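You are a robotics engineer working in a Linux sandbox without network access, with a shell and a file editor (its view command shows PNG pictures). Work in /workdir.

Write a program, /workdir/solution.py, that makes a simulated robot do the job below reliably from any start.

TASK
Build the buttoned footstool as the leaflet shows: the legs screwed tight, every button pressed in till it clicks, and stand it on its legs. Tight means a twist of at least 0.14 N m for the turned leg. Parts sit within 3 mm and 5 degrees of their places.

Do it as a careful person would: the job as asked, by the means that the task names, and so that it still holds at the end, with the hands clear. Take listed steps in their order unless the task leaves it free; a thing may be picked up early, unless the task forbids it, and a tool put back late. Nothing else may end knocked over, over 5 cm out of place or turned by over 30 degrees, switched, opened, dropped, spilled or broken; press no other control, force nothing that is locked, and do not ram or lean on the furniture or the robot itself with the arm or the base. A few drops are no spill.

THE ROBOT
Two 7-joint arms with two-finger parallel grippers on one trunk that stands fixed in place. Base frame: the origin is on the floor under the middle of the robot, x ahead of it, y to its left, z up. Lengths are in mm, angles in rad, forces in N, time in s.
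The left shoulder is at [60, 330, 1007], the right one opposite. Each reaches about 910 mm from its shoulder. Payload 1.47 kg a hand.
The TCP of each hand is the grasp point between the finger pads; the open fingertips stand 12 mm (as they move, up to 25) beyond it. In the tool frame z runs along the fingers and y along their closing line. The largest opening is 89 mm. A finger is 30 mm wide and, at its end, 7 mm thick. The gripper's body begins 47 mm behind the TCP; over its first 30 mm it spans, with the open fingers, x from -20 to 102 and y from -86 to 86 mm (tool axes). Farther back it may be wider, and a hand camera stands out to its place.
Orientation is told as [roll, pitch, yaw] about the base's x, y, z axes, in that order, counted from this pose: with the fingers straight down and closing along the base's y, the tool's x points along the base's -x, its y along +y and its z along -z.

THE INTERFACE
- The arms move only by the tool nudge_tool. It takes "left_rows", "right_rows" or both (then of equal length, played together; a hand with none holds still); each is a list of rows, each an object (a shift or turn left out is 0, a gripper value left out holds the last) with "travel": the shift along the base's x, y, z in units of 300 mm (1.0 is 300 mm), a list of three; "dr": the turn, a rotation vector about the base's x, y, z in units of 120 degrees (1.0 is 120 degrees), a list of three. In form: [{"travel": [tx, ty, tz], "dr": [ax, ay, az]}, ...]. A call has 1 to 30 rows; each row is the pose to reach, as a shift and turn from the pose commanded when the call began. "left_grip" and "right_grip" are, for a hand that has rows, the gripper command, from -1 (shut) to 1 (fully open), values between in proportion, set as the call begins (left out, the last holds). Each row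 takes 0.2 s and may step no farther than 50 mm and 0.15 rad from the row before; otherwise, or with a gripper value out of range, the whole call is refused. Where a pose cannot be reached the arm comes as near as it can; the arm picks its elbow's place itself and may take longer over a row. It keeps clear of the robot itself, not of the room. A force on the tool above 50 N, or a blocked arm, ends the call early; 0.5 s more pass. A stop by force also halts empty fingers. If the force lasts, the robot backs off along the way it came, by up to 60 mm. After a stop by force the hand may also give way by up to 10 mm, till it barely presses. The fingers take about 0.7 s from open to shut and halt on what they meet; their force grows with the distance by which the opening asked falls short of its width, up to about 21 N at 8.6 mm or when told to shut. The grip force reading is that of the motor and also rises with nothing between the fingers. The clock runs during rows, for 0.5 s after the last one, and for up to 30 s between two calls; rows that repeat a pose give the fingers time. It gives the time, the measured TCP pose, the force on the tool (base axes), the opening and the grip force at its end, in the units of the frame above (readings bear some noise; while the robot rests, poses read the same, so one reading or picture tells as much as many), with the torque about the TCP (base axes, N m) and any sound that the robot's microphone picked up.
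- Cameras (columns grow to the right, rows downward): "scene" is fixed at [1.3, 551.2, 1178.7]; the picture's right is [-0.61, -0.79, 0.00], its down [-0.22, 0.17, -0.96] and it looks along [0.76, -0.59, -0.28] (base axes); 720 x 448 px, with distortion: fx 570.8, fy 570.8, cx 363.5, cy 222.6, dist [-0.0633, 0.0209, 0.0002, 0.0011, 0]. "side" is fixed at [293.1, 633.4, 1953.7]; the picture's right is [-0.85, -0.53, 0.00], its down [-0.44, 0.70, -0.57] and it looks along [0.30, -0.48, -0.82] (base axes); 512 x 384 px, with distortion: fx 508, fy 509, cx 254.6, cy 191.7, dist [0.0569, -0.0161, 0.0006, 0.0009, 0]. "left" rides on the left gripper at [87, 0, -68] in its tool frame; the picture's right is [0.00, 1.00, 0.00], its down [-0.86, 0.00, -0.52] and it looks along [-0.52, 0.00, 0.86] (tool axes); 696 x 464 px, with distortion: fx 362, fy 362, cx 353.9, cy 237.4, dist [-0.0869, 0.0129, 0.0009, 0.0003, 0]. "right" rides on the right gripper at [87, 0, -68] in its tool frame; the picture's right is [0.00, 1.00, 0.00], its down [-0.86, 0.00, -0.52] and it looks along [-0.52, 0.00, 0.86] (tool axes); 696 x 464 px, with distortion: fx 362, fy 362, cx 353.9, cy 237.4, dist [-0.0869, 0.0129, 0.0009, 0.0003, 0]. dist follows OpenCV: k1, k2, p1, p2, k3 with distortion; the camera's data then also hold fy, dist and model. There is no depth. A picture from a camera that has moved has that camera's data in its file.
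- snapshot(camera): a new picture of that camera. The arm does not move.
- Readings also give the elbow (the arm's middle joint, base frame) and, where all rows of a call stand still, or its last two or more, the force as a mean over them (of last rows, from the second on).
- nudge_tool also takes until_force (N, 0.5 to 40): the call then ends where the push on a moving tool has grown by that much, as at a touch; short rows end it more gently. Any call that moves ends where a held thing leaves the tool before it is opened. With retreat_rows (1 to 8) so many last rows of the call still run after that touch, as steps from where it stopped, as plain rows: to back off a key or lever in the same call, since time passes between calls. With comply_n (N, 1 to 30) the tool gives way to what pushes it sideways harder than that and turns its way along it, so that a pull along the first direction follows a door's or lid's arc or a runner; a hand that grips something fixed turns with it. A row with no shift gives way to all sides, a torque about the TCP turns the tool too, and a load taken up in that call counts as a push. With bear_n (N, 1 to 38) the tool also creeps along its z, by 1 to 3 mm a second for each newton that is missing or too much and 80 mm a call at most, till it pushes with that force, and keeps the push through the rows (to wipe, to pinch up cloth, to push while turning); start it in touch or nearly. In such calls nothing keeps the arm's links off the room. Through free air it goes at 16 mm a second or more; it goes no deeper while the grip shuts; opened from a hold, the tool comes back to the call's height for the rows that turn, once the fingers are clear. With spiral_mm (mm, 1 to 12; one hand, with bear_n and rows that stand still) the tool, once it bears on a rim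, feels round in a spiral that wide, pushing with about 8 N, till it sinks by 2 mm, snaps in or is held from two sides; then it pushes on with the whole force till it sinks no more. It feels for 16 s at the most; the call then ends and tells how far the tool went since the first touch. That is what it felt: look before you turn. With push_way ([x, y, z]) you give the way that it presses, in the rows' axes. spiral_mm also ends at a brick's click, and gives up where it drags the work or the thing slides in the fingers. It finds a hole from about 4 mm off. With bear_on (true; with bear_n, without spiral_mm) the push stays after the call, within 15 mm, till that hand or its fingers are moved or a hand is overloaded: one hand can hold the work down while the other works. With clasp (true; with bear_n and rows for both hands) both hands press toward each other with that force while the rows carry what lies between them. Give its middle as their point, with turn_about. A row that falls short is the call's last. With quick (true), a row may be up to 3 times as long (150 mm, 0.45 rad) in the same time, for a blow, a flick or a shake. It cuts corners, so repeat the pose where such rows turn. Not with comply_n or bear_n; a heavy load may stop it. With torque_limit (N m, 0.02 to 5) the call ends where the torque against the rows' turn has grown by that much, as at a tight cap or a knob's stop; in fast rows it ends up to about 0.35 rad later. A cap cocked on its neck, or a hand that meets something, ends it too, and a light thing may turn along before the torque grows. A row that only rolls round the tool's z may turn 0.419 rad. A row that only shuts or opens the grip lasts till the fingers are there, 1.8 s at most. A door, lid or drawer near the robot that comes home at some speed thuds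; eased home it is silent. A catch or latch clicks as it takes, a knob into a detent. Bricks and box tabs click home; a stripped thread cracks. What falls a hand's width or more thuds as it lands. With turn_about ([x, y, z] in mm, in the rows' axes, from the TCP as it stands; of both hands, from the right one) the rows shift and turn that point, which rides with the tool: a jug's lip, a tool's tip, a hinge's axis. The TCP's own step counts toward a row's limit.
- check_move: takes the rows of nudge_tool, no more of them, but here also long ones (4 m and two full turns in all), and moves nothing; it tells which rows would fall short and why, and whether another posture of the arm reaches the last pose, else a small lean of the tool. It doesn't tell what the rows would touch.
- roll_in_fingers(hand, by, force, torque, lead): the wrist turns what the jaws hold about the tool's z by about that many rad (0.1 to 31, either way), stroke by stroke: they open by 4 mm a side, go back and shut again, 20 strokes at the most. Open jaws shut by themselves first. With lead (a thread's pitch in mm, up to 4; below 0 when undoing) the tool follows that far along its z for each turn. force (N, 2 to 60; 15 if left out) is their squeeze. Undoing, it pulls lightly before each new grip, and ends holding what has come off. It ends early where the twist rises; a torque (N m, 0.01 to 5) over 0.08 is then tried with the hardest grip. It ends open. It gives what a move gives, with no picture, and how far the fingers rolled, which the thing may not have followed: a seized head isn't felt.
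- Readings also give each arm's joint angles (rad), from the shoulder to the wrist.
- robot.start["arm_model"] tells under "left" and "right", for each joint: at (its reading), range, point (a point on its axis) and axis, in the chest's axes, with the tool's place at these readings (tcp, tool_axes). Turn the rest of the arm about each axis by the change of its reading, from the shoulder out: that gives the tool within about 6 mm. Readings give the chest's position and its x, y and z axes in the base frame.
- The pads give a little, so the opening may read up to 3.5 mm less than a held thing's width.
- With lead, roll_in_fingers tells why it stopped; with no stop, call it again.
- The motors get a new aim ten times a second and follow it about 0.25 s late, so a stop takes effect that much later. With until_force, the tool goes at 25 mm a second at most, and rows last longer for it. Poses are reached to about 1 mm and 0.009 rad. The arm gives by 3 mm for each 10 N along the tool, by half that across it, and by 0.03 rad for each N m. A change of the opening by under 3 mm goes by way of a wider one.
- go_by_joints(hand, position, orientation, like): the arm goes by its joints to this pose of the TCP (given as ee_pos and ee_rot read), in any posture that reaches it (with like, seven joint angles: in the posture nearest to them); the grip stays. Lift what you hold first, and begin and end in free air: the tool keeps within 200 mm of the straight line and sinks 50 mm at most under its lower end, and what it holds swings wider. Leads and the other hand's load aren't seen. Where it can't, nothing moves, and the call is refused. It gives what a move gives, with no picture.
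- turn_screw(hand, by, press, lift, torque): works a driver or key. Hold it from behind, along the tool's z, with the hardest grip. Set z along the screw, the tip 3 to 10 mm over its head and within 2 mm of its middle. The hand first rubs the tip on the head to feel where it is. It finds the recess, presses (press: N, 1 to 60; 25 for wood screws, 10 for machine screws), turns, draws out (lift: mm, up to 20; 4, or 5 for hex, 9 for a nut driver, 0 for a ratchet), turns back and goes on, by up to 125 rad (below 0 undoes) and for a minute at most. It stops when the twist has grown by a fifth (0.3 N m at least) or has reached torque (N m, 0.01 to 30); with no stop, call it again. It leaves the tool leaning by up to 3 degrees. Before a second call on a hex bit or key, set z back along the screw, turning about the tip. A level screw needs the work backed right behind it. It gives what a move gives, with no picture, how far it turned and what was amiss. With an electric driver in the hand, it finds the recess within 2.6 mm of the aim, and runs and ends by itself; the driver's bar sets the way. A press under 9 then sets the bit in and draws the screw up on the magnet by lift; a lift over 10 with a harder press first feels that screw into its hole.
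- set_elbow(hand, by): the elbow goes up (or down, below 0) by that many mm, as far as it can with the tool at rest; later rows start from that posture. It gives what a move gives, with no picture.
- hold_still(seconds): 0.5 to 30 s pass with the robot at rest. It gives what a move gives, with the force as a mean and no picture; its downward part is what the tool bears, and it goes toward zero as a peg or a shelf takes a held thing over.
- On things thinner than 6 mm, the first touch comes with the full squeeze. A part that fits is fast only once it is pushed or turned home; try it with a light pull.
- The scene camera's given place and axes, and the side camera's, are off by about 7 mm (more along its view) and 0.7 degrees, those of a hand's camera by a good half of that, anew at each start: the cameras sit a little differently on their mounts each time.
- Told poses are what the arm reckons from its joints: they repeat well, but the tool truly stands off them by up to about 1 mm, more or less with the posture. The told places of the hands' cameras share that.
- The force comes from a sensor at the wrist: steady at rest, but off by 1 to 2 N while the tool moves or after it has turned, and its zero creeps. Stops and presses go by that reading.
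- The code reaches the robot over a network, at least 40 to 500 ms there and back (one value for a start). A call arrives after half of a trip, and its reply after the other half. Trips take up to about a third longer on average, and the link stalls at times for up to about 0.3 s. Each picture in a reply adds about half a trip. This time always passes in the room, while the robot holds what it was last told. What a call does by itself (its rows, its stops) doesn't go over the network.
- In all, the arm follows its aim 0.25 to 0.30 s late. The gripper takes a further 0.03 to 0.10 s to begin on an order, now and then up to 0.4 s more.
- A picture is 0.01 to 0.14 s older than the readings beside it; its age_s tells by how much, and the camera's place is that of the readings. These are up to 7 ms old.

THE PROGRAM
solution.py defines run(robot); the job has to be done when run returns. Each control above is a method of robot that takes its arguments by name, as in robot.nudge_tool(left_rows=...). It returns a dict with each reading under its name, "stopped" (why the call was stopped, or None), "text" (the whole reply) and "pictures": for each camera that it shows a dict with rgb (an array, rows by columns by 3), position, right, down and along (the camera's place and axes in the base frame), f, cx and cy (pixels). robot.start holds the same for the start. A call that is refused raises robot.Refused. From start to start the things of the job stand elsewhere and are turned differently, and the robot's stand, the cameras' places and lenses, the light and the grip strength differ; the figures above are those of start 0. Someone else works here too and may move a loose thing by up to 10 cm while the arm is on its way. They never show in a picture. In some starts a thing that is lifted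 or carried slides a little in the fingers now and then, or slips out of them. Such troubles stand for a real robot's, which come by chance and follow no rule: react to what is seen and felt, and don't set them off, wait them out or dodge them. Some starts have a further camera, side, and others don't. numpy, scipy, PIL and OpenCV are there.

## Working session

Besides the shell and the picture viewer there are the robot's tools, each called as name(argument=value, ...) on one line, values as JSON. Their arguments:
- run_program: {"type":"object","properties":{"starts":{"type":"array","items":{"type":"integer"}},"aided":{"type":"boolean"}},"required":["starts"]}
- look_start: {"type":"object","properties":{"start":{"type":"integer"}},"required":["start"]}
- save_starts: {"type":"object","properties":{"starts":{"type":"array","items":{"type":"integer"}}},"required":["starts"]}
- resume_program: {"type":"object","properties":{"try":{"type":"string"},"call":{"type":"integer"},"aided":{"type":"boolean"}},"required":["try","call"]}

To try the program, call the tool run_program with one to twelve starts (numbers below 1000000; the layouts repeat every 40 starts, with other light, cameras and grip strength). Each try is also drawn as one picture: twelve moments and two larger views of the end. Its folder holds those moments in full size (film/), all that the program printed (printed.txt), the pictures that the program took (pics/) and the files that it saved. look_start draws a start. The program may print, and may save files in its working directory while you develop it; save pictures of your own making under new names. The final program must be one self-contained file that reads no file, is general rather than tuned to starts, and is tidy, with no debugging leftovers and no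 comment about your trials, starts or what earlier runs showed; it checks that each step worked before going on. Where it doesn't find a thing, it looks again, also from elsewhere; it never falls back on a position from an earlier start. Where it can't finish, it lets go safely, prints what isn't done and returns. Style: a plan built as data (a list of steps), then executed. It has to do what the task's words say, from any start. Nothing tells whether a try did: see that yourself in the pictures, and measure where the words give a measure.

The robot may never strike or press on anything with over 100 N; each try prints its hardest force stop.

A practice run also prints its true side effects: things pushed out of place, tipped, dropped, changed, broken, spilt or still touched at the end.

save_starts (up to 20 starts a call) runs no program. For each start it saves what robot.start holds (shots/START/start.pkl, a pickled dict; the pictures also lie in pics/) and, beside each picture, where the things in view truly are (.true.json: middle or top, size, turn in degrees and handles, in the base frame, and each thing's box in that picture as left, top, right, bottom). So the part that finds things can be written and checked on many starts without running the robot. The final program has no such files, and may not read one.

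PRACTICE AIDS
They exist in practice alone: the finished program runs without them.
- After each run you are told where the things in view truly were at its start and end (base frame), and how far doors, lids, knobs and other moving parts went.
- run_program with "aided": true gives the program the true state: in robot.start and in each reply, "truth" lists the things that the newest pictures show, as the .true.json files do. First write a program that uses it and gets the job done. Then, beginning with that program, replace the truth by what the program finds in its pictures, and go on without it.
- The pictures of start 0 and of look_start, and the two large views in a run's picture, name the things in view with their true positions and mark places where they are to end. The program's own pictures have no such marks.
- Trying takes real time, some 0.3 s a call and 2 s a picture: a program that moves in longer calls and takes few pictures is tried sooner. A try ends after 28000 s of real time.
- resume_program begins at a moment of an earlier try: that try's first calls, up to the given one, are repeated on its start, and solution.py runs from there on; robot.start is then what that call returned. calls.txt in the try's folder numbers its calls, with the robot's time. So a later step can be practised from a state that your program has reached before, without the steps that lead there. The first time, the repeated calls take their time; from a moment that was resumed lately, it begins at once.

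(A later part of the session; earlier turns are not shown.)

```bash
cd /workdir && sed -n 470,900p src/e_job.py
```

```text
        reply = rig.call("roll_in_fingers", hand=hand, by=20, force=15, torque=TIGHT, lead=PITCH)
        rig.aim[hand] = rig.pose(hand)
        rig.grip(hand, 50, rest=0)
        rig.move(hand, Pose(socket + 135 * Z, turn(turn(Z, way) @ Y, -8) @ rig.aim[hand].axes), step=25)
        why = (reply["stopped"] or "").replace("the torque asked for", f"{TIGHT} N m")
        if not any(float(twist) > 0.75 * TIGHT for twist in re.findall(r"([\d.]+) N m", why)):
            raise Trouble("the leg did not come tight")
        if self.see_leg(hand, self.filled[-1]).at[2] - socket[2] > 3:
            raise Trouble("the leg's collar does not sit on the frame")

    def rail_pinch(self):
        """The left hand's pose on the left rail, in the frame's axes; on the near rail, if it has no room there."""
        for way, veer in ((70, -90), (160, 90)):
            rail = self.rail_toward(turn(Z, way) @ X)
            lean = np.interp(flat_distance(rail, self.rig.arms[LEFT].shoulder), [760, 850], [12, 35])
            tool = Pose(rail - (18 - lean / 4) * Z, tool_axes(lean, heading(rail - self.frame.at) + veer)).back(24)
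            if self.room().play([tool], 34)[0] > -1:
                return self.frame.inverse() @ tool
        raise Trouble("there is no room to take the frame")

    def turn_frame(self, quarters):
        """Slides the frame round by its left rail, to so many quarter turns from how it lay at first."""
        rig = self.rig
        self.quarters = quarters
        self.park(RIGHT)
        self.see_frame(self.viewpoints(LEFT, self.frame.at))
        goal = self.settled(Pose([self.board.at[0], 5, 0], turn(Z, 90 * quarters - 90) @ self.board.axes),
                            FRAME_CORNERS + FINGER_ROOM * np.sign(FRAME_CORNERS) * (X + Y), 0)
        for _ in range(3):
            angle = np.degrees(self.frame.turn_to(goal)[2])
            if abs(angle) < 4 and flat_distance(self.frame.at, goal.at) < (20 if quarters else 50):
                return
            pinch = self.rail_pinch()
            corners = np.vstack([FRAME_CORNERS, pinch.world([[x, y, 0] for x in (20, -20) for y in (34, -34)])])
            rig.travel(LEFT, self.frame @ pinch + [-30, 0, 130])
            rig.move(LEFT, self.frame @ pinch + 35 * Z, 34)
            rig.move(LEFT, self.frame @ pinch, step=15)
            rig.grip(LEFT, SHUT)
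            if abs(rig.width(LEFT) - RAIL) > 4:
                raise Trouble("the fingers missed the rail")
            first, self.frame = self.frame, self.frame.toward(goal, 0.5)
            path = [self.settled(first.swung(first.at, Z, share * angle) + share ** 3 * (goal.at - first.at), corners, 1.5)
                    for share in np.linspace(0, 1, 29)]
            rig.follow({LEFT: [pose @ pinch for pose in path + [goal]]})
            rig.grip(LEFT, 32)
            self.frame = goal
            rig.shift(LEFT, 30 * Z)
            rig.shift(LEFT, [-40, 15, 100])
            self.see_frame(self.viewpoints(LEFT, self.frame.at))
        raise Trouble("the frame did not come to its place")

    # ---- turning the stool over

    def tumble(self, grips, angle, place):
        """Both hands roll the stool toward the robot, close above the board."""
        middle = self.frame.world([0, 0, -THICKNESS / 2])
        slide = self.board.world([*place, 0]) - middle
        path = [self.settled(self.frame.swung(middle, self.frame.axes[:, 0], -angle * share) + share * slide, STOOL_CORNERS, 4)
                for share in np.linspace(0, 1, 29)]
        path.append(self.settled(path[-1], STOOL_CORNERS, 0))
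        self.rig.follow({hand: [pose @ grip for pose in path] for hand, grip in grips.items()})
        self.frame = path[-1]

    def tip_on_side(self):
        """Takes the two far legs and lays the stool on its long side."""
        rig = self.rig
        self.park(LEFT)
        grips = {hand: Pose(SOCKETS[0] * [side, -1, 0] + 76 * Z, tool_axes(50, -90 - side * 70, 0)).back(6)
                 for hand, side in SIDE.items()}
        for hand in (RIGHT, LEFT):
            rig.travel(hand, (self.frame @ grips[hand]).back(60) + 70 * Z, TUCK[hand])
        rig.move_both({hand: (self.frame @ grip).back(55) for hand, grip in grips.items()}, 55)
        rig.move_both({hand: self.frame @ grip for hand, grip in grips.items()}, step=15)
        rig.grip(SIDE, SHUT)
        if any(abs(rig.width(hand) - KNOB) > 5 for hand in SIDE):
            raise Trouble("the fingers missed a leg")
        self.tumble(grips, 90, (self.bounds[0] + 110, self.board.local(self.frame.at)[1]))

    def stand_up(self):
        """One hand after the other changes over to a short rail; then they set the stool on its legs."""
        rig = self.rig
        grips = {hand: Pose([side * (HALF_LENGTH - 3), 0, -THICKNESS / 2], turn(X, 90) @ tool_axes(45, 90 + side * 90, 0))
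                 for hand, side in SIDE.items()}
        for hand, grip in grips.items():
            if rig.holds(hand):
                rig.grip(hand, 55)
                rig.move(hand, rig.aim[hand].back(60), step=20)
                seen, share = STOOL.fit([rig.look(hand)], self.frame, np.diag([4, 4, 1]), 0.02 * np.eye(3), reach=8)
                log('side', seen.at, seen.at - self.frame.at, np.degrees(self.frame.turn_to(seen)), share)
                if share < 0.6 or flat_distance(seen.at, self.frame.at) > 9:
                    raise Trouble("the stool does not lie where it should")
                rig.shift(hand, 90 * Z)
            rig.travel(hand, (self.frame @ grip).back(70) + [-50, 0, 90], TUCK[hand])
            rig.move(hand, (self.frame @ grip).back(60), 66)
            rig.move(hand, self.frame @ grip, step=15)
            rig.grip(hand, SHUT)
            if abs(rig.width(hand) - THICKNESS) > 5:
                raise Trouble("the fingers missed the rail")
        self.tumble(grips, np.degrees(np.arccos(-self.frame.axes[2, 2])), (self.bounds[0] + 108, self.bounds[2] - 222))
        rig.grip(SIDE, 54)
        rig.move_both({hand: rig.aim[hand].back(46).dipped(16) + 3 * Z for hand in SIDE}, step=12)
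        rig.move_both({hand: rig.aim[hand] + 120 * Z for hand in SIDE})

    def turn_over(self):
        if self.frame.axes[2, 2] > 0.7:
            self.tip_on_side()
        if self.frame.axes[2, 2] > -0.7:
            self.stand_up()
        self.park(LEFT)
        self.see_frame(self.viewpoints(RIGHT, self.seat().at))
        if self.frame.axes[2, 2] > 0:
            raise Trouble("the stool does not stand on its legs")

    # ---- the pad

    def seat(self):
        """Where the pad belongs in the upright stool, its toe to the right."""
        return same_way(self.frame @ Pose((RECESS - THICKNESS - PAD_THICKNESS) * Z, turn(X, 180)), Pose(Z, turn(Z, -90)))

    def level_pad(self):
        """Notes that the pad lies flat in the recess. If it is off by more than its play, the stool has moved."""
        seat = self.seat()
        self.pad = same_way(Pose(at_height(self.pad.at, seat.at[2]), turn(Z, heading(self.pad.axes[:, 0]))), seat)
        if flat_distance(self.pad.world(HOLES), seat.world(HOLES)).max() > 3:
            self.frame = self.pad @ seat.inverse() @ self.frame
        self.padded = True

    def pusher(self, spot, out):
        """The hand, its pose and the way with which shut fingers meet a spot of the pad's side."""
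        rig = self.rig
        edge, inward = self.pad.world(spot), -unit(at_height(self.pad.axes @ out, 0))
        hand = min(SIDE, key=lambda side: flat_distance(edge, rig.arms[side].shoulder))
        lean = np.interp(flat_distance(edge, rig.arms[hand].shoulder), [660, 830, 865], [6, 38, 50])
        tool = poke(edge - 11 * Z, tool_axes(lean, rig.bearing(hand, edge)))
        tips = tool.world([[x, y, tip_length(SHUT) - z] for x in range(-15, 16, 2) for y in (7, -7) for z in range(18)])
        return hand, tool + -((tips[tips[:, 2] < edge[2]] - edge) @ inward).max() * inward, inward

    def push_pad(self, goal, extra):
        """Pushes the pad toward a place, where it stands farthest out of it, or highest, and the hand has room."""
        rig = self.rig
        goal = same_way(goal, self.pad)
        half = np.array([PAD_LENGTH, PAD_WIDTH, 0]) / 2

        def excess(spot, out):
            low = spot - PAD_THICKNESS * Z
            return (goal.local(self.pad.world(low)) - low) @ out

        spots = [(half * (out + share * np.cross(Z, out)), out, abs(share)) for out in (X, Y, -X, -Y) for share in (0, 0.6, -0.6)]
        for spot, out, _ in sorted(spots, key=lambda one: 2.5 * one[2] - excess(*one[:2]) - 0.2 * self.pad.world(half * one[1])[2]):
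            hand, tool, inward = self.pusher(spot, out)
            if self.room(with_pad=False).play([tool + -8 * inward], SHUT)[0] > 0 and rig.reaches(hand, tool):
                break
        else:
            raise Trouble("there is no room to push the pad")
        rise = 60 if self.pad_is_up() else 150
        log('push', hand, spot, excess(spot, out))
        self.park(OTHER[hand])
        rig.travel(hand, (tool + (rise * Z - 8 * inward)).back(rise / 4))
        rig.move(hand, tool + (25 * Z - 8 * inward), SHUT, step=25, rest=1)
        rig.move(hand, tool + -8 * inward, step=12)
        rig.move(hand, tool + (min(excess(spot, out), 40) + extra) * inward, step=1.5, until_force=6)
        rig.shift(hand, -6 * inward, step=3)
        rig.shift(hand, 25 * Z)
        rig.move(hand, (rig.aim[hand] + (rise - 25) * Z).back(rise / 4), 50)

    def free_heel(self):
        """The pose from which a finger can hook the pad's near end. A fallen pad is first pushed back toward its place."""
        place = self.pad_place @ Pose(-3 * X)
        for pushes in range(10):
            self.see_pad(self.viewpoints(LEFT, self.pad.at))
            self.pad = same_way(self.pad, place)
            ahead = unit(at_height(self.pad.axes[:, 0], 0))
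            start = under(self.pad.world(HEEL) - 10 * ahead, heading(ahead), HOOK, 80, 9)
            log('pad', self.pad.at, heading(ahead), self.pad.world(HEEL), self.pad.axes[:, 2])
            if (np.abs((place.local(self.pad.world(HOLES)) - HOLES) * [1, 0.35, 0]).max() < 13 + pushes ** 2 / 2
                    and self.room(with_pad=False).play([start + (4 * Z + on * ahead) for on in (0, 12)], 80).min() > 0):
                return start
            self.push_pad(place, 0)
        raise Trouble("no finger fits under the pad")

    def pick_pad(self, start):
        """Hooks a finger under the pad's near end, raises that end, takes a deeper hold and lifts."""
        rig = self.rig
        way = heading(self.pad.axes[:, 0])
        ahead = turn(Z, way) @ X
        rig.travel(LEFT, start + 90 * Z, -0.3, cocked=True)
        rig.move(LEFT, start + 6 * Z, 80, step=20, rest=1)
        rig.shift(LEFT, -9 * Z, step=1, until_force=2)
        log('board touch', rig.pose(LEFT).at - start.at)
        rig.move(LEFT, Pose(at_height(start.at, rig.pose(LEFT).at[2] + 0.8) + 12 * ahead, start.axes), step=2)
        toe = at_height(self.pad.world(TOE), self.board.at[2])
        slopes = np.linspace(1 + np.degrees((self.pad.world(HEEL)[2] - toe[2]) / PAD_LENGTH), STEEP, 29)
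        heels = [sloped(toe + (2 + slope / 12) * ahead, way, slope).world(HEEL) for slope in slopes]
        rig.follow({LEFT: [under(heel, way, max(slope, HOOK), 80, 9) for heel, slope in zip(heels, slopes)]})
        rig.move(LEFT, under(heels[-1], way, STEEP, 80, 35), step=3)
        for width in (68, 56, 44):
            rig.move(LEFT, under(heels[-1], way, STEEP, width, 35), width)
        rig.move(LEFT, under(heels[-1], way, STEEP, PAD_THICKNESS, 35), SHUT, rest=2)
        if abs(rig.width(LEFT) - PAD_THICKNESS) > 5:
            raise Trouble("the fingers do not hold the pad")
        rig.shift(LEFT, 22 * Z, step=8)
        return under(HEEL, 0, 0, PAD_THICKNESS, 34).inverse()

    def carry_pad(self, held):
        """Swings the pad nearly level over its own place, so that it never hangs steeply from a height; then over the stool."""
        rig = self.rig
        pad = rig.aim[LEFT] @ held
        heel, place, way = pad.world(HEEL), self.pad_place.world([-55, 32, 0]), min(heading(pad.axes[:, 0]), 0)
        for share, veer, slope, height in ((0.3, -10, 52, 30), (0.6, -18, 42, 60), (0.9, -19, 29, 112), (1, -22, 14, 176)):
            pose = sloped((self.board.at[2] + height) * Z, veer + (1 - share) * way, slope)
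            pose += at_height(heel + share * (place - heel) - pose.world(HEEL), 0)
            rig.travel(LEFT, pose @ held.inverse(), -0.3, stride=1)
        over = sloped(self.seat().world(TOE + [-10, 0, 60]), heading(self.seat().axes[:, 0]), 14)
        rig.move(LEFT, over @ held.inverse(), step=12)

    def see_held_pad(self, held):
        """The pad's pose in the left hand, as the right hand's camera sees it."""
        view, tool = self.rig.look(RIGHT), self.rig.pose(LEFT)
        pad = fit_marks(view, tool @ held, EYELETS, search=18, free=True) or find_pad([view], tool @ held, self.board.at[2])
        if pad is None or not self.rig.holds(LEFT):
            raise Trouble("the pad was not found in the hand")
        log('pad in hand', (tool @ held).local(pad.at), np.degrees((tool @ held).turn_to(pad)))
        self.pad, self.frame = pad, find_stool(view, self.frame, pad)
        return tool.inverse() @ pad

    def lay_pad(self):
        """Puts one corner of the toe into the recess, then the other, and lets the heel down from a finger."""
        rig = self.rig
        start, watch = self.free_heel(), tool_axes(25, 60)
        rig.travel(RIGHT, Pose(self.seat().at - watch @ [-10, 0, 190], watch))
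        self.see_frame([rig.look(RIGHT)])
        held = self.pick_pad(start)
        self.carry_pad(held)

        def tucked(aside, height, roll):
            pose = sloped(seat.world(TOE + [-9, aside, height]), way, 14)
            return pose.swung(pose.world(TOE - PAD_WIDTH / 2 * Y), pose.axes[:, 0], roll) @ held.inverse()

        for _ in range(3):
            held = self.see_held_pad(held)
            seat = self.seat()
            way = heading(seat.axes[:, 0])
            stages = [(5, 24, 7), (5, 4, 7), (-2.8, 4, 7), (-2.8, 4, 0), (-1, 3, 0)]
            rig.move(LEFT, tucked(*stages[0]), step=8)
            rig.follow({LEFT: [tucked(*row) for row in between(stages, 7)]})
            held = self.see_held_pad(held)
            log('toe', seat.local(self.pad.world(TOE)) - TOE, np.degrees(seat.turn_to(self.pad)))
            if all(seat.local(self.pad.world(TOE + side * PAD_WIDTH / 2 * Y))[2] - TOE[2] < RECESS - 5 for side in (1, -1)):
                break
            rig.move(LEFT, tucked(0, 35, 0), step=8)
        rig.move(LEFT, sloped(seat.world(TOE + [-4, 0, 3]), way, 9) @ held.inverse(), step=3)
        rig.shift(LEFT, 6.5 * seat.axes[:, 0], step=0.8, until_force=2)
        heel = (rig.pose(LEFT) @ held).world(HEEL)
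        overlap = tip_length(PAD_THICKNESS) - held.world(HEEL)[2]
        log('overlap', overlap, seat.local(heel))
        for width in (46, 56, 66, 76):
            rig.move(LEFT, under(heel, way, 9, width, overlap), width)
        rig.follow({LEFT: [under(heel - drop * Z, way, slope, 76, reach) for slope, reach, drop in
                           between([(9, overlap, 0), (30, overlap, 3), (40, 0.7 * overlap, 5), (46, 0.25 * overlap, 8),
                                    (52, -8, 10)], 7)]})
        rig.move(LEFT, rig.aim[LEFT].back(40) + 30 * Z, step=15)

    def fit_pad(self):
        """Lays the pad in and sees that it lies flat; while it rests on the rim, a fingertip pushes it home."""
        if not self.pad_is_up():
            self.lay_pad()
        for attempt in range(10):
            self.park(LEFT)
            self.see_pad(self.viewpoints(RIGHT, self.seat().at))
            log('laid', self.seat().local(self.pad.at), np.degrees(self.seat().turn_to(self.pad)))
            if not self.pad_is_up():
                break
            if self.pad.at[2] < self.seat().at[2] + RECESS / 2 and self.pad.axes[2, 2] > np.cos(np.radians(1.3)):
                self.level_pad()
                return
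            self.push_pad(self.seat(), 1.5 + attempt / 3)
        raise Trouble("the pad does not lie flat in the frame")

    # ---- buttons

    def button_attitude(self, point):
        """The lean and way with which the right hand works at a point of the pad."""
        reach = flat_distance(point, self.rig.arms[RIGHT].shoulder)
        return np.interp(reach, [710, 800], [17, 29]), self.rig.bearing(RIGHT, point) - 18

    def pick_button(self, lean):
        """Draws the next button from the rack."""
        rig = self.rig
        if not self.buttons:
            raise Trouble("no further button was found")
        self.buttons.sort(key=lambda button: button[1])
        top = self.buttons[-1]
        crowding = max(28 - self.board.local(self.frame.world(FRAME_CORNERS))[:, 0].min(), 0)
        axes = tool_axes(min(lean + crowding / 2, 30), heading(self.board.axes[:, 0]), 0)
        rig.travel(RIGHT, Pose(top + [-15 - crowding, 0, 175], axes))
        rig.move(RIGHT, Pose(top + 25 * Z, axes).back(18), 38, rest=1)
        head, share = HEAD.fit([rig.look(RIGHT)], Pose(top), np.diag([3, 3, 0.2]))
        log('head', head.at - top, share)
        if share < 0.5:
            raise Trouble("the button is not where it was")
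        rig.move(RIGHT, Pose(head.at - HEAD_GRIP * Z, axes).back(18), step=10)
        self.take(head, HEAD_WIDTH)
        self.buttons.pop()
        rig.follow({RIGHT: [rig.aim[RIGHT] + [-crowding * (rise > 36), 0, rise]
                            for rise in (6, 14, 24, 36, 48, 70, 95, 120, 150, 175)]})

    def set_button(self, index):
        """Threads the next button into an eyelet, and on into the frame's hole below it."""
        rig = self.rig
        eyelet = self.pad.world(HOLES[index])
        lean, way = self.button_attitude(eyelet)
        rig.clicked = False

        def tip_at(point):
            axes = self.upright(way)
            return Pose(point - axes @ self.held.world(STEM_TIP), axes)

        if self.taken is None and self.stray is None and not self.buttons:
            self.take_stock()
        if index in self.threaded:
            return
        self.recover(BUTTON_GRIPS, HEAD_WIDTH)
        self.park(LEFT)
        if self.taken is None:
            self.pick_button(lean)
        else:
            rig.travel(RIGHT, tip_at(eyelet + 80 * Z))
        for count, ahead in enumerate((0, 2.2, -2.2, 0, 4.5, -4.5, 7, -7)):
            sight = self.upright(way) @ (self.held.world(STEM_TIP) - CAMERA)
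            rig.move(RIGHT, tip_at(self.pad.world(PLAIN_CLOTH) + sight * 80 / sight[2]), step=30, rest=1)
            width = self.see_held_button()
            rig.move(RIGHT, tip_at(eyelet + (18 + count % 2 * 8) * Z), step=30, rest=1)
            view = rig.look(RIGHT)
            pixel = view.disc(eyelet, self.pad.axes, 5.5, 8)
            if pixel is None or abs(rig.width(RIGHT) - width) > 0.4:
                continue
            eyelet = view.on_plane(pixel[None], eyelet)[0]
            log('eyelet', eyelet - self.seat().world(HOLES[index]), rig.width(RIGHT) - width)
            rig.move(RIGHT, tip_at(eyelet + turn(Z, way) @ [ahead, 0, 5]), step=15)
            rig.shift(RIGHT, -16 * Z, step=2, until_force=4)
            log('peck', ahead, (rig.pose(RIGHT) @ self.held).world(STEM_TIP) - eyelet)
            if self.stem_depth() > 6:
                rig.move(RIGHT, tip_at(self.seat().world(HOLES[index] - 33 * Z)), step=3, until_force=7)
                log('in', (rig.pose(RIGHT) @ self.held).world(STEM_TIP) - eyelet)
            if self.stem_depth() > 15:
                break
            self.held += min(self.stem_depth(), 0) * self.held.axes[:, 2]
            rig.move(RIGHT, tip_at(eyelet + 18 * Z), step=15)
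        else:
            raise Trouble("the stem did not find its eyelet")
        rig.grip(RIGHT, 34, rest=1)
        self.taken = None
        self.threaded.add(index)
        rig.move(RIGHT, rig.aim[RIGHT].back(12) + 20 * Z)

    def see_held_button(self):
        """Finds how the button sits in the fingers. Gives their opening, which changes if it tips any further."""
        view, tool = self.rig.look(RIGHT), self.rig.pose(RIGHT)
        button = find_held_button(view, tool @ self.held)
        if button is None:
            raise Trouble("the button was not found in the hand")
        log('tip', button.world(STEM_TIP) - (tool @ self.held).world(STEM_TIP))
        self.held = tool.inverse() @ button
        return self.rig.width(RIGHT)

    def stem_depth(self):
        return -self.pad.local((self.rig.pose(RIGHT) @ self.held).world(STEM_TIP))[2]

    def head_offsets(self, views, indices):
        """For those of the buttons that show in some pictures, how far each stands from its hole in the frame."""
        offsets = {}
        for index in indices:
            top = self.seat().world(HOLES[index] + (HEAD_HEIGHT + 1) * Z)
            head, share = HEAD.fit(views, Pose(top), np.diag([2, 2, 1]))
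            log('loose', head.at - top, share)
            if share > 0.6 and flat_distance(head.at, top) < 7:
                offsets[index] = at_height(head.at - top, 0)
        return offsets

    def centre_button(self, index, extra):
        """Shifts the pad within its play, so that a loose button comes over its hole."""
        for view in self.viewpoints(RIGHT, self.seat().at):
            loose, fast = self.head_offsets([view], [index]), self.head_offsets([view], self.fastened)
            if loose:
                self.pad = self.seat() + loose[index]
                self.frame += sum(fast.values()) / max(len(fast), 1)
                self.push_pad(self.seat(), extra)
                self.pad = self.seat()
                self.park(LEFT)
                return
        raise Trouble("the button is not where it was")

    def press_button(self, index):
        """Presses on a button's head till it clicks."""
        rig = self.rig
        if index not in self.threaded:
            self.set_button(index)
        for attempt in range(4):
            if attempt:
                self.centre_button(index, 0.7 * (attempt - 1))
            top = self.seat().world(HOLES[index] + HEAD_HEIGHT * Z)
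            touch = poke(top, tool_axes(*self.button_attitude(top), 0))
            if np.linalg.norm(rig.aim[RIGHT].turn_to(touch)) > 0.2:
                rig.travel(RIGHT, touch + 80 * Z)
            rig.move(RIGHT, touch + 10 * Z, SHUT, rest=1)
            rig.shift(RIGHT, -20 * Z, step=1.5, until_force=10)
            log('pressed', rig.pose(RIGHT).at - touch.at, int(rig.clicked))
            rig.move(RIGHT, touch + 50 * Z, 38)
            if rig.clicked:
                self.fastened.add(index)
                return
        raise Trouble("the button did not click")

    def inspect(self):
        """Sees that all the heads sit in their places, and takes the hands away."""
        unseen = set(self.fastened)
        for view in self.viewpoints(RIGHT, self.seat().at):
            unseen -= set(self.head_offsets([view], unseen))
            if not unseen:
                self.park(RIGHT)
                return
        raise Trouble("not all the buttons sit in their places")
```

```bash
cd /workdir && cat src/c_view.py src/d_find.py
```

```text
# ---------------------------------------------------------------- pictures

def contrast(change):
    """The size of a change in log colour; hue counts for more than brightness, which shadows change too."""
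    level = change.mean(-1)
    return np.hypot(level, 2.75 * np.linalg.norm(change - level[..., None], axis=-1))


class View:
    """One picture from a hand, corrected for the lens, the colour cast and how the camera sits on its mount."""

    def __init__(self, picture, hand, mount, tint):
        self.picture, self.hand, self.tint = picture, hand, tint
        self.focal = np.array([picture["f"], picture.get("fy", picture["f"])])
        self.middle = np.array([picture["cx"], picture["cy"]])
        lens = np.array([[self.focal[0], 0, self.middle[0]], [0, self.focal[1], self.middle[1]], [0, 0, 1]])
        raw = np.asarray(picture["rgb"], np.float32)
        maps = cv2.initUndistortRectifyMap(lens, np.array(picture.get("dist", np.zeros(5)), float), None, lens,
                                           raw.shape[1::-1], cv2.CV_32FC1)
        self.rgb = cv2.remap(raw, *maps, cv2.INTER_LINEAR, borderMode=cv2.BORDER_REPLICATE)
        self.log = np.log(self.rgb + 8)
        self.hidden = np.zeros(raw.shape[:2], np.uint8)
        self.remount(mount)

    def remount(self, mount):
        axes = np.array([self.picture[k] for k in ("right", "down", "along")], float).T
        self.origin = np.array(self.picture["position"], float) + axes @ mount[:3]
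        self.axes = axes @ Rot.from_rotvec(mount[3:]).as_matrix()

    def project(self, points):
        local = (np.asarray(points, float) - self.origin) @ self.axes
        return np.clip(local[..., :2] / np.maximum(local[..., 2:], 1e-3), -8, 8) * self.focal + self.middle

    def rays(self, pixels):
        return np.c_[(pixels - self.middle) / self.focal, np.ones(len(pixels))] @ self.axes.T

    def on_plane(self, pixels, point, normal=(0, 0, 1)):
        rays = self.rays(pixels)
        return self.origin + rays * (np.dot(point - self.origin, normal) / (rays @ normal))[:, None]

    def shows(self, points, margin=3):
        uv = self.project(points)
        return np.all((uv > margin) & (uv < np.array(self.rgb.shape[1::-1]) - 1 - margin), axis=-1)

    def hide(self, corners):
        """Marks the part of the picture that a convex thing covers."""
        cv2.fillConvexPoly(self.hidden, cv2.convexHull(np.round(self.project(corners)).astype(np.int32)), 1)

    def hide_fingers(self, tool, width):
        tip = tip_length(width)
        for side in (1, -1):
            self.hide(tool.world([[x, side * (width / 2 + y), z] for x in (-16.5, 16.5)
                                  for y, z in ((-0.5, tip + 1.5), (10, tip + 1.5), (-0.5, tip - 38), (22, tip - 38))]))
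            self.hide(tool.world([[x, side * (width / 2 + y), z] for x in (-16.5, 16.5)
                                  for y, z in ((0, tip - 36), (22, tip - 36), (-12, -47), (50, -47))]))

    def clear(self, pixels):
        """Which pixels lie inside the picture and are not hidden."""
        inside = np.clip(pixels, 4, np.array(self.hidden.shape[::-1]) - 5)
        spot = inside.astype(int)
        return np.all(inside == pixels, axis=-1) & (self.hidden[spot[..., 1], spot[..., 0]] == 0)

    def edges(self, pixels, normals, limit):
        """Offset along each normal to the best colour edge, and how distinct it is."""
        steps = np.arange(-np.ceil(limit) - 3, np.ceil(limit) + 3.1, 0.25)
        uv = (pixels[:, None] + steps[None, :, None] * normals[:, None]).astype(np.float32)
        strip = cv2.remap(self.log, uv[..., 0], uv[..., 1], cv2.INTER_LINEAR, borderMode=cv2.BORDER_REPLICATE)
        change = gaussian_filter1d(gaussian_filter1d(strip, 0.7, axis=0), 4, axis=1, order=1) * 4
        power = contrast(change)
        best = (power * np.clip(1 - 0.5 * (steps / limit) ** 2, 0, 1)).argmax(1)
        return steps[best], np.clip(power[np.arange(len(best)), best] / 0.12, 0, 1) ** 2

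    def sample(self, image, points):
        uv = self.project(points).astype(np.float32)
        return cv2.remap(image, uv[..., 0], uv[..., 1], cv2.INTER_LINEAR, borderMode=cv2.BORDER_REPLICATE)

    def redness(self):
        """How much redder than the frame's pale wood each pixel is."""
        return cv2.GaussianBlur(self.log[..., 0] - self.log[..., 1], (0, 0), 1.2) - self.tint

    def dark_wood(self):
        return (self.redness() > 0.08).astype(np.float32)

    def cloth(self):
        return (self.redness() < -0.28).astype(np.uint8)

    def bores(self):
        """Pixels of the small dark dots that are not on cloth."""
        grey = cv2.GaussianBlur(self.rgb.max(2), (0, 0), 0.8) + 8
        around = cv2.morphologyEx(grey, cv2.MORPH_CLOSE, cv2.getStructuringElement(cv2.MORPH_ELLIPSE, (25, 25)))
        dark = grey < 0.62 * np.minimum(around, cv2.medianBlur(self.rgb.astype(np.uint8), 31).max(2) + 8.0)
        _, _, stats, centres = cv2.connectedComponentsWithStats(dark * (1 - cv2.medianBlur(self.cloth(), 31)))
        w, h, area = stats[1:, 2:].T
        return centres[1:][(area >= 5) & (area > 0.5 * w * h) & (np.maximum(w, h) < np.minimum(26, 2.6 * np.minimum(w, h)))]

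    def cloth_gaps(self):
        """Pixels of the round things that cloth surrounds: eyelets and button heads."""
        _, _, stats, centres = cv2.connectedComponentsWithStats(1 - cv2.medianBlur(self.cloth(), 3))
        w, h, area = stats[1:, 2:].T
        return centres[1:][(area >= 40) & (area > 0.55 * w * h) & (np.maximum(w, h) < np.minimum(80, 2 * np.minimum(w, h)))]

    def disc(self, point, axes, radius, search):
        """Pixel of the round mark near a point on a surface, or None."""
        step = radius / 8
        reach = int((1.6 * radius + search) / step) + 1
        line = np.arange(-reach, reach + 1) * step
        grid = point + line[None, :, None] * axes[:, 0] + line[:, None, None] * axes[:, 1]
        patch = self.sample(self.log, grid)
        odd = np.clip((contrast(patch - np.median(patch, axis=(0, 1))) - 0.15) / 0.4, 0, 1).astype(np.float32)
        r = np.hypot(*np.mgrid[-13:14, -13:14])
        inner = np.clip(8.5 - r, 0, 1)
        outer = np.clip(13.5 - r, 0, 1) - inner
        score = cv2.matchTemplate(odd, (inner / inner.sum() - outer / outer.sum()).astype(np.float32), cv2.TM_CCORR)
        row, col = np.unravel_index(score.argmax(), score.shape)
        if score[row, col] < 0.5:
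            return None
        weight = odd[row:row + 27, col:col + 27] * np.clip(12.5 - r, 0, 1)
        if odd[row:row + 27, col:col + 27][(r > 12) & (r < 13.5)].mean() > 0.12:
            return None
        centre = (grid[row:row + 27, col:col + 27] * weight[..., None]).sum((0, 1)) / weight.sum()
        rim = centre + 1.4 * radius * np.r_[axes.T[:2], -axes.T[:2]]
        return self.project(centre) if self.clear(self.project(rim)).all() else None


class Solid:
    """A part's shape: stacks of rings, of which each two neighbours span a convex piece."""

    def __init__(self, *stacks):
        self.stacks = stacks
        self.pieces = [np.vstack(pair) for stack in stacks for pair in zip(stack, stack[1:])]
        self.surface = np.vstack([np.linspace(a, b, 2 + int(np.linalg.norm(a[0] - b[0]) / 1.5)).reshape(-1, 3)
                                  for stack in stacks for a, b in zip(stack, stack[1:])])

    def outline(self, view, pose):
        """Pixels along the silhouette, their outward normals and the surface points behind them."""
        pieces = [view.project(pose.world(piece)) for piece in self.pieces]
        corner = np.vstack(pieces).min(0) - 2
        size = np.vstack(pieces).max(0) + 2 - corner
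        zoom = min(6, 2000 / size.max())
        mask = np.zeros((size[::-1] * zoom).astype(int), np.uint8)
        for piece in pieces:
            cv2.fillConvexPoly(mask, cv2.convexHull(np.round((piece - corner) * zoom * 16).astype(np.int32)), 1, shift=4)
        line = max(cv2.findContours(mask, cv2.RETR_EXTERNAL, cv2.CHAIN_APPROX_NONE)[0], key=len)[:, 0]
        line = gaussian_filter1d(line / zoom + corner, 4, axis=0, mode="wrap")
        along = (np.roll(line, -4, 0) - np.roll(line, 4, 0))[::int(2 * zoom) + 1]
        pixels = line[::int(2 * zoom) + 1]
        normals = np.c_[-along[:, 1], along[:, 0]] / (np.linalg.norm(along, axis=1)[:, None] + 1e-9)
        surface = pose.world(self.surface)
        return pixels, normals, surface[cKDTree(view.project(surface)).query(pixels)[1]]

    def fit(self, views, pose, shift, tilt=(), pivot=(0, 0, 0), reach=4.0):
        """Moves the part onto the edges in the views.

        shift and tilt list the ways in which it may move and turn about the pivot, each as long as is likely.
        Returns its pose and the share of the outline that lies on an edge.
        """
        shift, tilt = np.reshape(shift, (-1, 3)), np.reshape(tilt, (-1, 3))
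        amounts = np.zeros(len(shift) + len(tilt))
        share = 0.0

        def placed():
            axes = Rot.from_rotvec(amounts[len(shift):] @ tilt).as_matrix() @ pose.axes
            return Pose(pose.world(pivot) + amounts[:len(shift)] @ shift - axes @ pivot, axes)

        for span in reach * np.array([1, 1, 0.7, 0.5, 0.3, 0.2, 0.2]):
            now = placed()
            centre = now.world(pivot)
            slopes, offsets, weights, limits = [], [], [], []
            for view in views:
                if not view.shows(centre, -150):
                    continue
                pixels, normals, points = self.outline(view, now)
                seen = view.clear(pixels)
                if seen.sum() < 8:
                    continue
                pixels, normals, points = pixels[seen], normals[seen], points[seen]
                limit = max(2.5, span * view.focal[0] / np.linalg.norm(centre - view.origin))
                offset, weight = view.edges(pixels, normals, limit)
                motions = list(shift) + [np.cross(way, points - centre) for way in tilt]
                here = view.project(points)
                slopes.append(np.array([((view.project(points + 0.01 * m) - here) * normals).sum(1) * 100
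                                        for m in motions]).T)
                offsets.append(offset)
                weights.append(weight)
                limits.append(np.full(len(offset), limit))
            if not slopes:
                return pose, 0.0
            slope, offset, weight, limit = map(np.concatenate, (slopes, offsets, weights, limits))
            change = np.zeros(len(amounts))
            for width in (1, 0.5, 0.3, 0.3):
                trust = 0.15 * weight / (1 + ((offset - slope @ change) / (width * limit)) ** 2)
                change = np.linalg.solve((slope.T * trust) @ slope + np.eye(len(amounts)),
                                         (slope.T * trust) @ offset - amounts)
            amounts += change
            share = np.mean((np.abs(offset - slope @ change) < 1.5) & (weight > 0.3))
        return placed(), share


def turned(profile):
    """The rings of a round part, from (height, radius) pairs."""
    angles = np.linspace(0, 2 * np.pi, 72, endpoint=False)
    return np.array([np.c_[radius * np.cos(angles), radius * np.sin(angles), np.full(72, height)]
                     for height, radius in profile])


def slab(half_length, half_width, *heights):
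    """The rings of a box."""
    corners = np.array([[1, 1, 0], [-1, 1, 0], [-1, -1, 0], [1, -1, 0], [1, 1, 0]]) * [half_length, half_width, 0]
    ring = np.vstack([np.linspace(a, b, 60) for a, b in zip(corners, corners[1:])])
    return np.array([ring + height * Z for height in heights])


# ---------------------------------------------------------------- the parts

# The frame's own axes: x along its length, z toward the legs, the origin in the middle of its underside.
HALF_LENGTH, HALF_WIDTH, THICKNESS, RAIL, DECK_DEPTH = 140.0, 100.0, 40.0, 18.0, 22.5
HOLES = np.array([[0, 0, 0], [76, 0, 0], [-76, 0, 0], [38, 43, 0], [38, -43, 0], [-38, 43, 0], [-38, -43, 0]], float)
SOCKETS = np.array([[102, 62, 0], [102, -62, 0], [-102, 62, 0], [-102, -62, 0]], float)
UNDER_MARKS = [(hole - DECK_DEPTH * Z, 3.6) for hole in HOLES] + [(socket, 7.5) for socket in SOCKETS]
EYELETS = [(hole, 5.5) for hole in HOLES]

# A leg's heights count from its collar toward its foot.
LEG_LENGTH, STUD, BELLY, FOOT, KNOB, RACKED_LEG = 90.0, 15.0, 35.0, 80.0, 26.0, 18.0
LEG = Solid(turned([(0, 17.5), (12, 17.5), (17.5, 12.5), (26, 14.9), (35, 15.8), (50, 14), (70.5, 10.7), (74, 13),
                    (86, 13), (90, 10)]))
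STOOL = Solid(slab(HALF_LENGTH, HALF_WIDTH, -THICKNESS, 0), *(LEG.stacks[0] + socket for socket in SOCKETS))
FRAME_CORNERS = np.array([[x, y, z] for x in (HALF_LENGTH, -HALF_LENGTH) for y in (HALF_WIDTH, -HALF_WIDTH)
                          for z in (0, -THICKNESS)])
STOOL_CORNERS = np.vstack([FRAME_CORNERS] + [SOCKETS + [0, y, z] for y, z in ((13, 86), (-13, 86), (10, 90), (-10, 90))])

# The pad's own axes: x along its length, from the heel that is held to the toe; the origin at the middle eyelet.
PAD_LENGTH, PAD_WIDTH, PAD_THICKNESS, RECESS = 240.0, 160.0, 36.0, 14.0
HEEL, TOE = np.array([[-PAD_LENGTH / 2, 0, -PAD_THICKNESS], [PAD_LENGTH / 2, 0, -PAD_THICKNESS]])
PAD_CORNERS = slab(PAD_LENGTH / 2, PAD_WIDTH / 2, -PAD_THICKNESS, 0)[:, ::60].reshape(-1, 3)
PLAIN_CLOTH = -56 * Y  # far from all eyelets
DECK_MARKS = [(hole + (RECESS - THICKNESS) * Z, 3.6) for hole in HOLES]

# A button's heights count from the top of its head.
HEAD_HEIGHT, HEAD_GRIP, HEAD_WIDTH, RACKED_BUTTON = 9.0, 6.5, 22.6, 50.0
STEM_TIP = -50 * Z
HEAD = Solid(turned([(-9, 11.3), (-4, 11.3), (-2.3, 9), (-1, 6), (0, 3)]))
BUTTON = Solid(*HEAD.stacks, turned([(-50, 0.3), (-46, 2.1), (-9, 2.1)]))


def find_pattern(view, pixels, plane=np.eye(3)):
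    """The pose of the seven button holes among some pixels, parallel to a plane with the given axes; or None."""
    rays = view.rays(pixels) @ plane
    rays = rays[rays[:, 2] < -0.3]
    dots = (rays[:, 0] + 1j * rays[:, 1]) / -rays[:, 2]
    model = HOLES[:, 0] + 1j * HOLES[:, 1]
    best, found = 4.5, None
    for a in dots:
        for b in dots:
            scale = (b - a) / model[1]
            if not 1 / 450 < abs(scale) < 1 / 90:
                continue
            miss = np.abs((dots[None] - a) / scale - model[:, None])
            near = miss.min(1) < 7
            score = np.sum(1 - (miss.min(1)[near] / 7) ** 2)
            if score > best and near.sum() >= 6:
                scale, middle = np.polyfit(model[near], dots[miss.argmin(1)[near]], 1)
                best, found = score, Pose(np.array([middle.real, middle.imag, -1]) / abs(scale), turn(Z, np.angle(scale, True)))
    return found and Pose(view.origin, plane) @ found


def sight_marks(view, pose, marks, search=4.0):
    """The marks (point, radius) of a part that show near their expected places, and their pixels."""
    seen = [(point, view.disc(pose.world(point), pose.axes, radius, search)) for point, radius in marks
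            if view.shows(pose.world(point))]
    seen = [(point, pixel) for point, pixel in seen if pixel is not None]
    return np.reshape([point for point, _ in seen], (-1, 3)), np.reshape([pixel for _, pixel in seen], (-1, 2))


def fit_marks(view, pose, marks, search=4.0, free=False, least=4):
    """A part's pose from its marks, or None. Unless it is free, it only slides and turns on the level."""
    points, pixels = sight_marks(view, pose, marks, search)
    if len(points) < least:
        return None

    def moved(change):
        x, y, yaw, z, roll, pitch = np.r_[change, np.zeros(6 - len(change))]
        return Pose(pose.at + [x, y, z], Rot.from_rotvec(np.array([roll, pitch, yaw]) / 100).as_matrix() @ pose.axes)

    fit = least_squares(lambda change: (view.project(moved(change).world(points)) - pixels).ravel(),
                        np.zeros(6 if free else 3), loss="soft_l1")
    good = np.linalg.norm(fit.fun.reshape(-1, 2), axis=1) < 2.5
    return moved(fit.x) if good.sum() >= max(least, 0.7 * len(points)) else None


def same_way(pose, like):
    """A part looks the same after half a turn: picks the reading nearer to a known one."""
    return pose if pose.axes[:, 0] @ like.axes[:, 0] > 0 else Pose(pose.at, pose.axes @ turn(Z, 180))


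def calibrate(views, height=None):
    """Fits the upturned frame's pose and each hand camera's mount and colour cast to pictures of the frame."""
    sightings, first = [], None
    for view in views:
        pattern = find_pattern(view, view.bores())
        if pattern is not None:
            first = first or pattern + DECK_DEPTH * Z
            points, pixels = sight_marks(view, same_way(pattern, first) + DECK_DEPTH * Z, UNDER_MARKS)
            if len(points) >= 7:
                sightings.append((view, points, pixels))
    if any(sum(view.hand == hand for view, *_ in sightings) < 3 for hand in SIDE):
        raise Trouble("the frame was not found")

    def unpack(values):
        scale = np.array([1, 1, 1, 0.01, 0.01, 0.01])
        return (Pose(first.at + values[:3], turn(Z, values[3]) @ first.axes),
                {LEFT: values[4:10] * scale, RIGHT: values[10:] * scale})

    def misses(values):
        frame, mounts = unpack(values)
        parts = [values[4:] / np.tile([6, 6, 6, 1, 1, 1], 2), [0 if height is None else 5 * (frame.at[2] - height)]]
        for view, points, pixels in sightings:
            view.remount(mounts[view.hand])
            parts.append((view.project(frame.world(points)) - pixels).ravel())
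        return np.concatenate(parts)

    fit = least_squares(misses, np.zeros(16), loss="soft_l1")
    if fit.fun[13:].std() > 1.5:
        raise Trouble("the pictures of the frame do not agree")
    frame, mounts = unpack(fit.x)
    deck = frame.world([HOLES * 0.7 + [19, 0, -DECK_DEPTH]])
    return frame, mounts, {hand: np.median([view.sample(view.redness(), deck) + view.tint
                                            for view, *_ in sightings if view.hand == hand]) for hand in SIDE}


def find_frame(views, last, floor):
    """The pose of the frame, upturned or on its legs, from the first view that shows its holes; or None."""
    for view in views:
        guesses = [last] if abs(last.axes[2, 2]) > 0.9999 else []
        pattern = find_pattern(view, view.bores())
        if pattern is not None:
            height, roll = (THICKNESS, 0) if pattern.at[2] < floor + 0.75 * LEG_LENGTH else (LEG_LENGTH, 180)
            guesses.append(same_way(Pose(at_height(pattern.at, floor + height), pattern.axes @ turn(X, roll)), last))
        tries = [(guess, UNDER_MARKS if guess.axes[2, 2] > 0 else DECK_MARKS, 6) for guess in guesses]
        if tries:
            guess, *marks = max(tries, key=lambda one: len(sight_marks(view, *one)[0]))
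            pose = fit_marks(view, guess, *marks, least=4 if guess is last else 5)
            if pose is not None:
                log('frame', pose.at, 'moved', pose.at - last.at, np.degrees(last.turn_to(pose)))
                return pose
    return None


def find_frame_on_side(views, last, floor):
    """The pose of the stool where it lies on a long side, its legs toward the robot; or None."""
    fits = []
    for roll in (90, 106):
        pose = Pose(last.at, turn(Z, heading(last.axes[:, 0])) @ turn(X, -roll))
        pose += (floor - pose.world(STOOL_CORNERS)[:, 2].min()) * Z
        fits += [STOOL.fit(views[::2], pose + ahead * X, [15 * X, 15 * Y], [0.1 * Z], reach=15)
                 for ahead in range(-100, 101, 20)]
    pose, share = STOOL.fit(views, max(fits, key=lambda fit: fit[1])[0], [5 * X, 5 * Y], [0.05 * Z], reach=8)
    log('on side', pose.at, pose.axes[:, 2], share)
    return pose if share > 0.6 else None


def level_grid(board, height, step):
    """Points all over the work place, some way above the board."""
    xs, ys = np.meshgrid(np.arange(-280, 250, step), np.arange(-450, 450, step), indexing="ij")
    return board.at + xs[..., None] * X + ys[..., None] * Y + height * Z


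def peaks(grid, score, least, apart):
    """The best places of a scored grid, some way apart."""
    score = score.copy()
    for _ in range(16):
        if score.max() < least:
            return
        place = grid[np.unravel_index(score.argmax(), score.shape)]
        score[flat_distance(grid, place) < apart] = 0
        yield place


def find_legs(views, board):
    """The collars of the legs that stand in their rack."""
    grid = level_grid(board, RACKED_LEG, 2.5)
    hits, looks = np.zeros(grid.shape[:2]), np.zeros(grid.shape[:2])
    for view in views:
        dark_wood = view.dark_wood()
        for height, radius in ((8, 14), (35, 13), (60, 10), (84, 10)):
            for way in (X, Y, -X, -Y):
                points = grid + height * Z + radius * way
                seen = view.clear(view.project(points))
                hits += seen * view.sample(dark_wood, points)
                looks += seen
    score = cv2.GaussianBlur(hits / np.maximum(looks, 24), (0, 0), 1)
    fits = [LEG.fit(views, Pose(place), np.diag([5, 5, 0.2]), reach=5) for place in peaks(grid, score, 0.45, 40)]
    return [leg.at for leg, share in sorted(fits, key=lambda fit: -fit[1]) if share > 0.52][:len(SOCKETS)]


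def find_held_leg(side, own, last, tool):
    """The pose of a held leg, which may have slid or swung in the fingers, from a side view and the hand's own."""
    swing = dict(shift=3 * tool.axes.T[::2], tilt=0.08 * tool.axes[:, 1], pivot=FOOT * Z)
    fits = [LEG.fit([side], last.swung(last.world(FOOT * Z), tool.axes[:, 1], tilt) + -slide * Z, reach=7, **swing)
            for slide in (0, 9, -9, 18, 27) for tilt in (0, 10, -10, 20, -20, 30, -30)]
    fits = [LEG.fit([side, own], leg, (tool.axes * [3, 1, 3]).T, (tool.axes * [0.01, 0.08, 0.01]).T, FOOT * Z)
            for leg, _ in sorted(fits, key=lambda fit: -fit[1])[:3]]
    leg, share = LEG.fit([side], max(fits, key=lambda fit: fit[1])[0], reach=6, **swing)
    log('in hand', last.local(leg.world(-STUD * Z)) + STUD * Z, leg.axes[:, 2], share)
    return leg if share > 0.5 else last


def find_buttons(views, board):
    """The tops of the buttons that stand in their rack: plain discs with a colour edge all round them."""
    grid = level_grid(board, RACKED_BUTTON - 6, 2)
    hits, looks = np.zeros(grid.shape[:2]), np.zeros(grid.shape[:2])
    for view in views:
        patch = cv2.GaussianBlur(view.sample(view.log, grid), (0, 0), 0.7)
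        seen = view.clear(view.project(grid))
        inner, outer = (np.array([np.roll(patch, np.round(cells * turn(Z, angle)[:2, 0]).astype(int), (0, 1))
                                  for angle in range(0, 360, 30)]) for cells in (4, 7.3))
        rim = np.clip(contrast(inner - outer) / 0.15 - 0.5, 0, 1).mean(0)
        plain = (inner[..., 0] - inner[..., 2]).std(0) < 0.08
        pale = np.abs((inner[..., 0] - inner[..., 1]).mean(0) - 0.08) < 0.2
        hits += seen * plain * pale * rim ** 3
        looks += seen
    score = cv2.GaussianBlur(hits / np.maximum(looks, 3), (0, 0), 1)
    fits = [HEAD.fit(views, Pose(place + 6 * Z), np.diag([4, 4, 0.2])) for place in peaks(grid, score, 0.28, 25)]
    return [head.at for head, share in fits if share > 0.62][:len(HOLES)]


def match_tip(view, tip, side, up):
    """The pixel near a point that looks most like a stem's pointed tip, and how much so."""
    grid = tip + np.arange(-11, 11, 0.25)[None, :, None] * side + np.arange(-13, 17, 0.25)[:, None, None] * up
    patch = cv2.GaussianBlur(view.sample(view.log, grid), (0, 0), 1)
    odd = contrast(patch - np.median(patch, axis=1, keepdims=True))
    odd = np.minimum(odd, np.percentile(odd, 94)).astype(np.float32)
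    along, out = np.mgrid[-20:36, -18:19] / 4
    shape = np.clip(0.5 + 4 * (np.minimum(2.1, 0.3 + 0.45 * along) - np.abs(out)), 0, 1).astype(np.float32)
    score = cv2.matchTemplate(odd, shape, cv2.TM_CCOEFF_NORMED)
    row, col = np.unravel_index(score.argmax(), score.shape)
    return view.project(grid[row + 20, col + 18]), score.max()


def find_held_button(view, last):
    """The pose of a held button, which may have tipped in the fingers, from its stem's tip; or None."""
    pivot = last.world(-HEAD_GRIP * Z)
    ahead = unit(at_height(pivot - view.origin, 0))
    best, found = 0.6, None
    for tilt in range(-42, 43, 6):
        guess = last.swung(pivot, ahead, tilt)
        tip, up = guess.world(STEM_TIP), guess.axes[:, 2]
        pixel, score = match_tip(view, tip, unit(np.cross(ahead, up)), up)
        if score - abs(tilt) / 400 > best:
            best, stem = score - abs(tilt) / 400, unit(pivot - view.on_plane(pixel[None], tip, up)[0])
            found = guess.swung(pivot, np.cross(up, stem) + 1e-9, np.degrees(np.arccos(min(up @ stem, 1))))
    log('stem score', float(best))
    return found


def find_pad(views, last, floor):
    """The pad's pose, at any slope, from the first view that shows its eyelets or the buttons in them; or None."""
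    planes = [last.axes] + [turn(turn(Z, way) @ X, slope) for slope in range(0, 70, 11)
                            for way in np.linspace(0, 360, 1 + slope // 2, endpoint=False)]
    for view in views:
        pixels = view.cloth_gaps()

        def miss(pose):
            return np.minimum(cKDTree(pixels).query(view.project(pose.world(HOLES)))[0], 4).sum()

        patterns = [pattern for pattern in (find_pattern(view, pixels, plane) for plane in planes)
                    if pattern and pattern.at[2] > floor and view.sample(view.cloth(), pattern.world([SOCKETS])).sum() >= 2]
        poses = [fit_marks(view, pattern, EYELETS, search=8, free=True, least=6) or pattern
                 for pattern in sorted(patterns, key=miss)[:4]]
        if poses:
            return same_way(min(poses, key=miss), last)
    return None


def find_stool(view, last, pad):
    """The upright stool's pose from its dark rim, where the pad hides its holes. Small shifts do not show this way."""
    view.hide(pad.world(PAD_CORNERS * 1.03))
    wood = np.where(view.hidden, 0, 2 * view.dark_wood() - 1).astype(np.float32)
    rings = [slab(HALF_LENGTH + out, HALF_WIDTH + out, -THICKNESS, 0)[:, 3::6] for out in (-14, -4, 5)]
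    shifts = np.mgrid[-45:46:3, -45:46:3, 0:1].reshape(3, -1).T
    guesses = []
    for angle in range(-12, 13, 2):
        pose = last.swung(last.at, Z, angle)
        inner, outer, beside = ([view.sample(wood, pose.world(ring) + shifts[:, None]) for ring in pair] for pair in rings)
        score = (inner[0] + outer[0] - np.minimum(*beside)).mean(1) - (np.linalg.norm(shifts, axis=1) + abs(angle)) / 1000
        guesses.append((score.max(), pose + shifts[score.argmax()]))
    pose, share = STOOL.fit([view], max(guesses, key=lambda guess: guess[0])[1], [2 * X, 2 * Y], [0.02 * Z])
    log('stool', pose.at - last.at, np.degrees(last.turn_to(pose)[2]), share)
    return pose if share > 0.6 and flat_distance(pose.world(HOLES), last.world(HOLES)).max() > 3 else last
```

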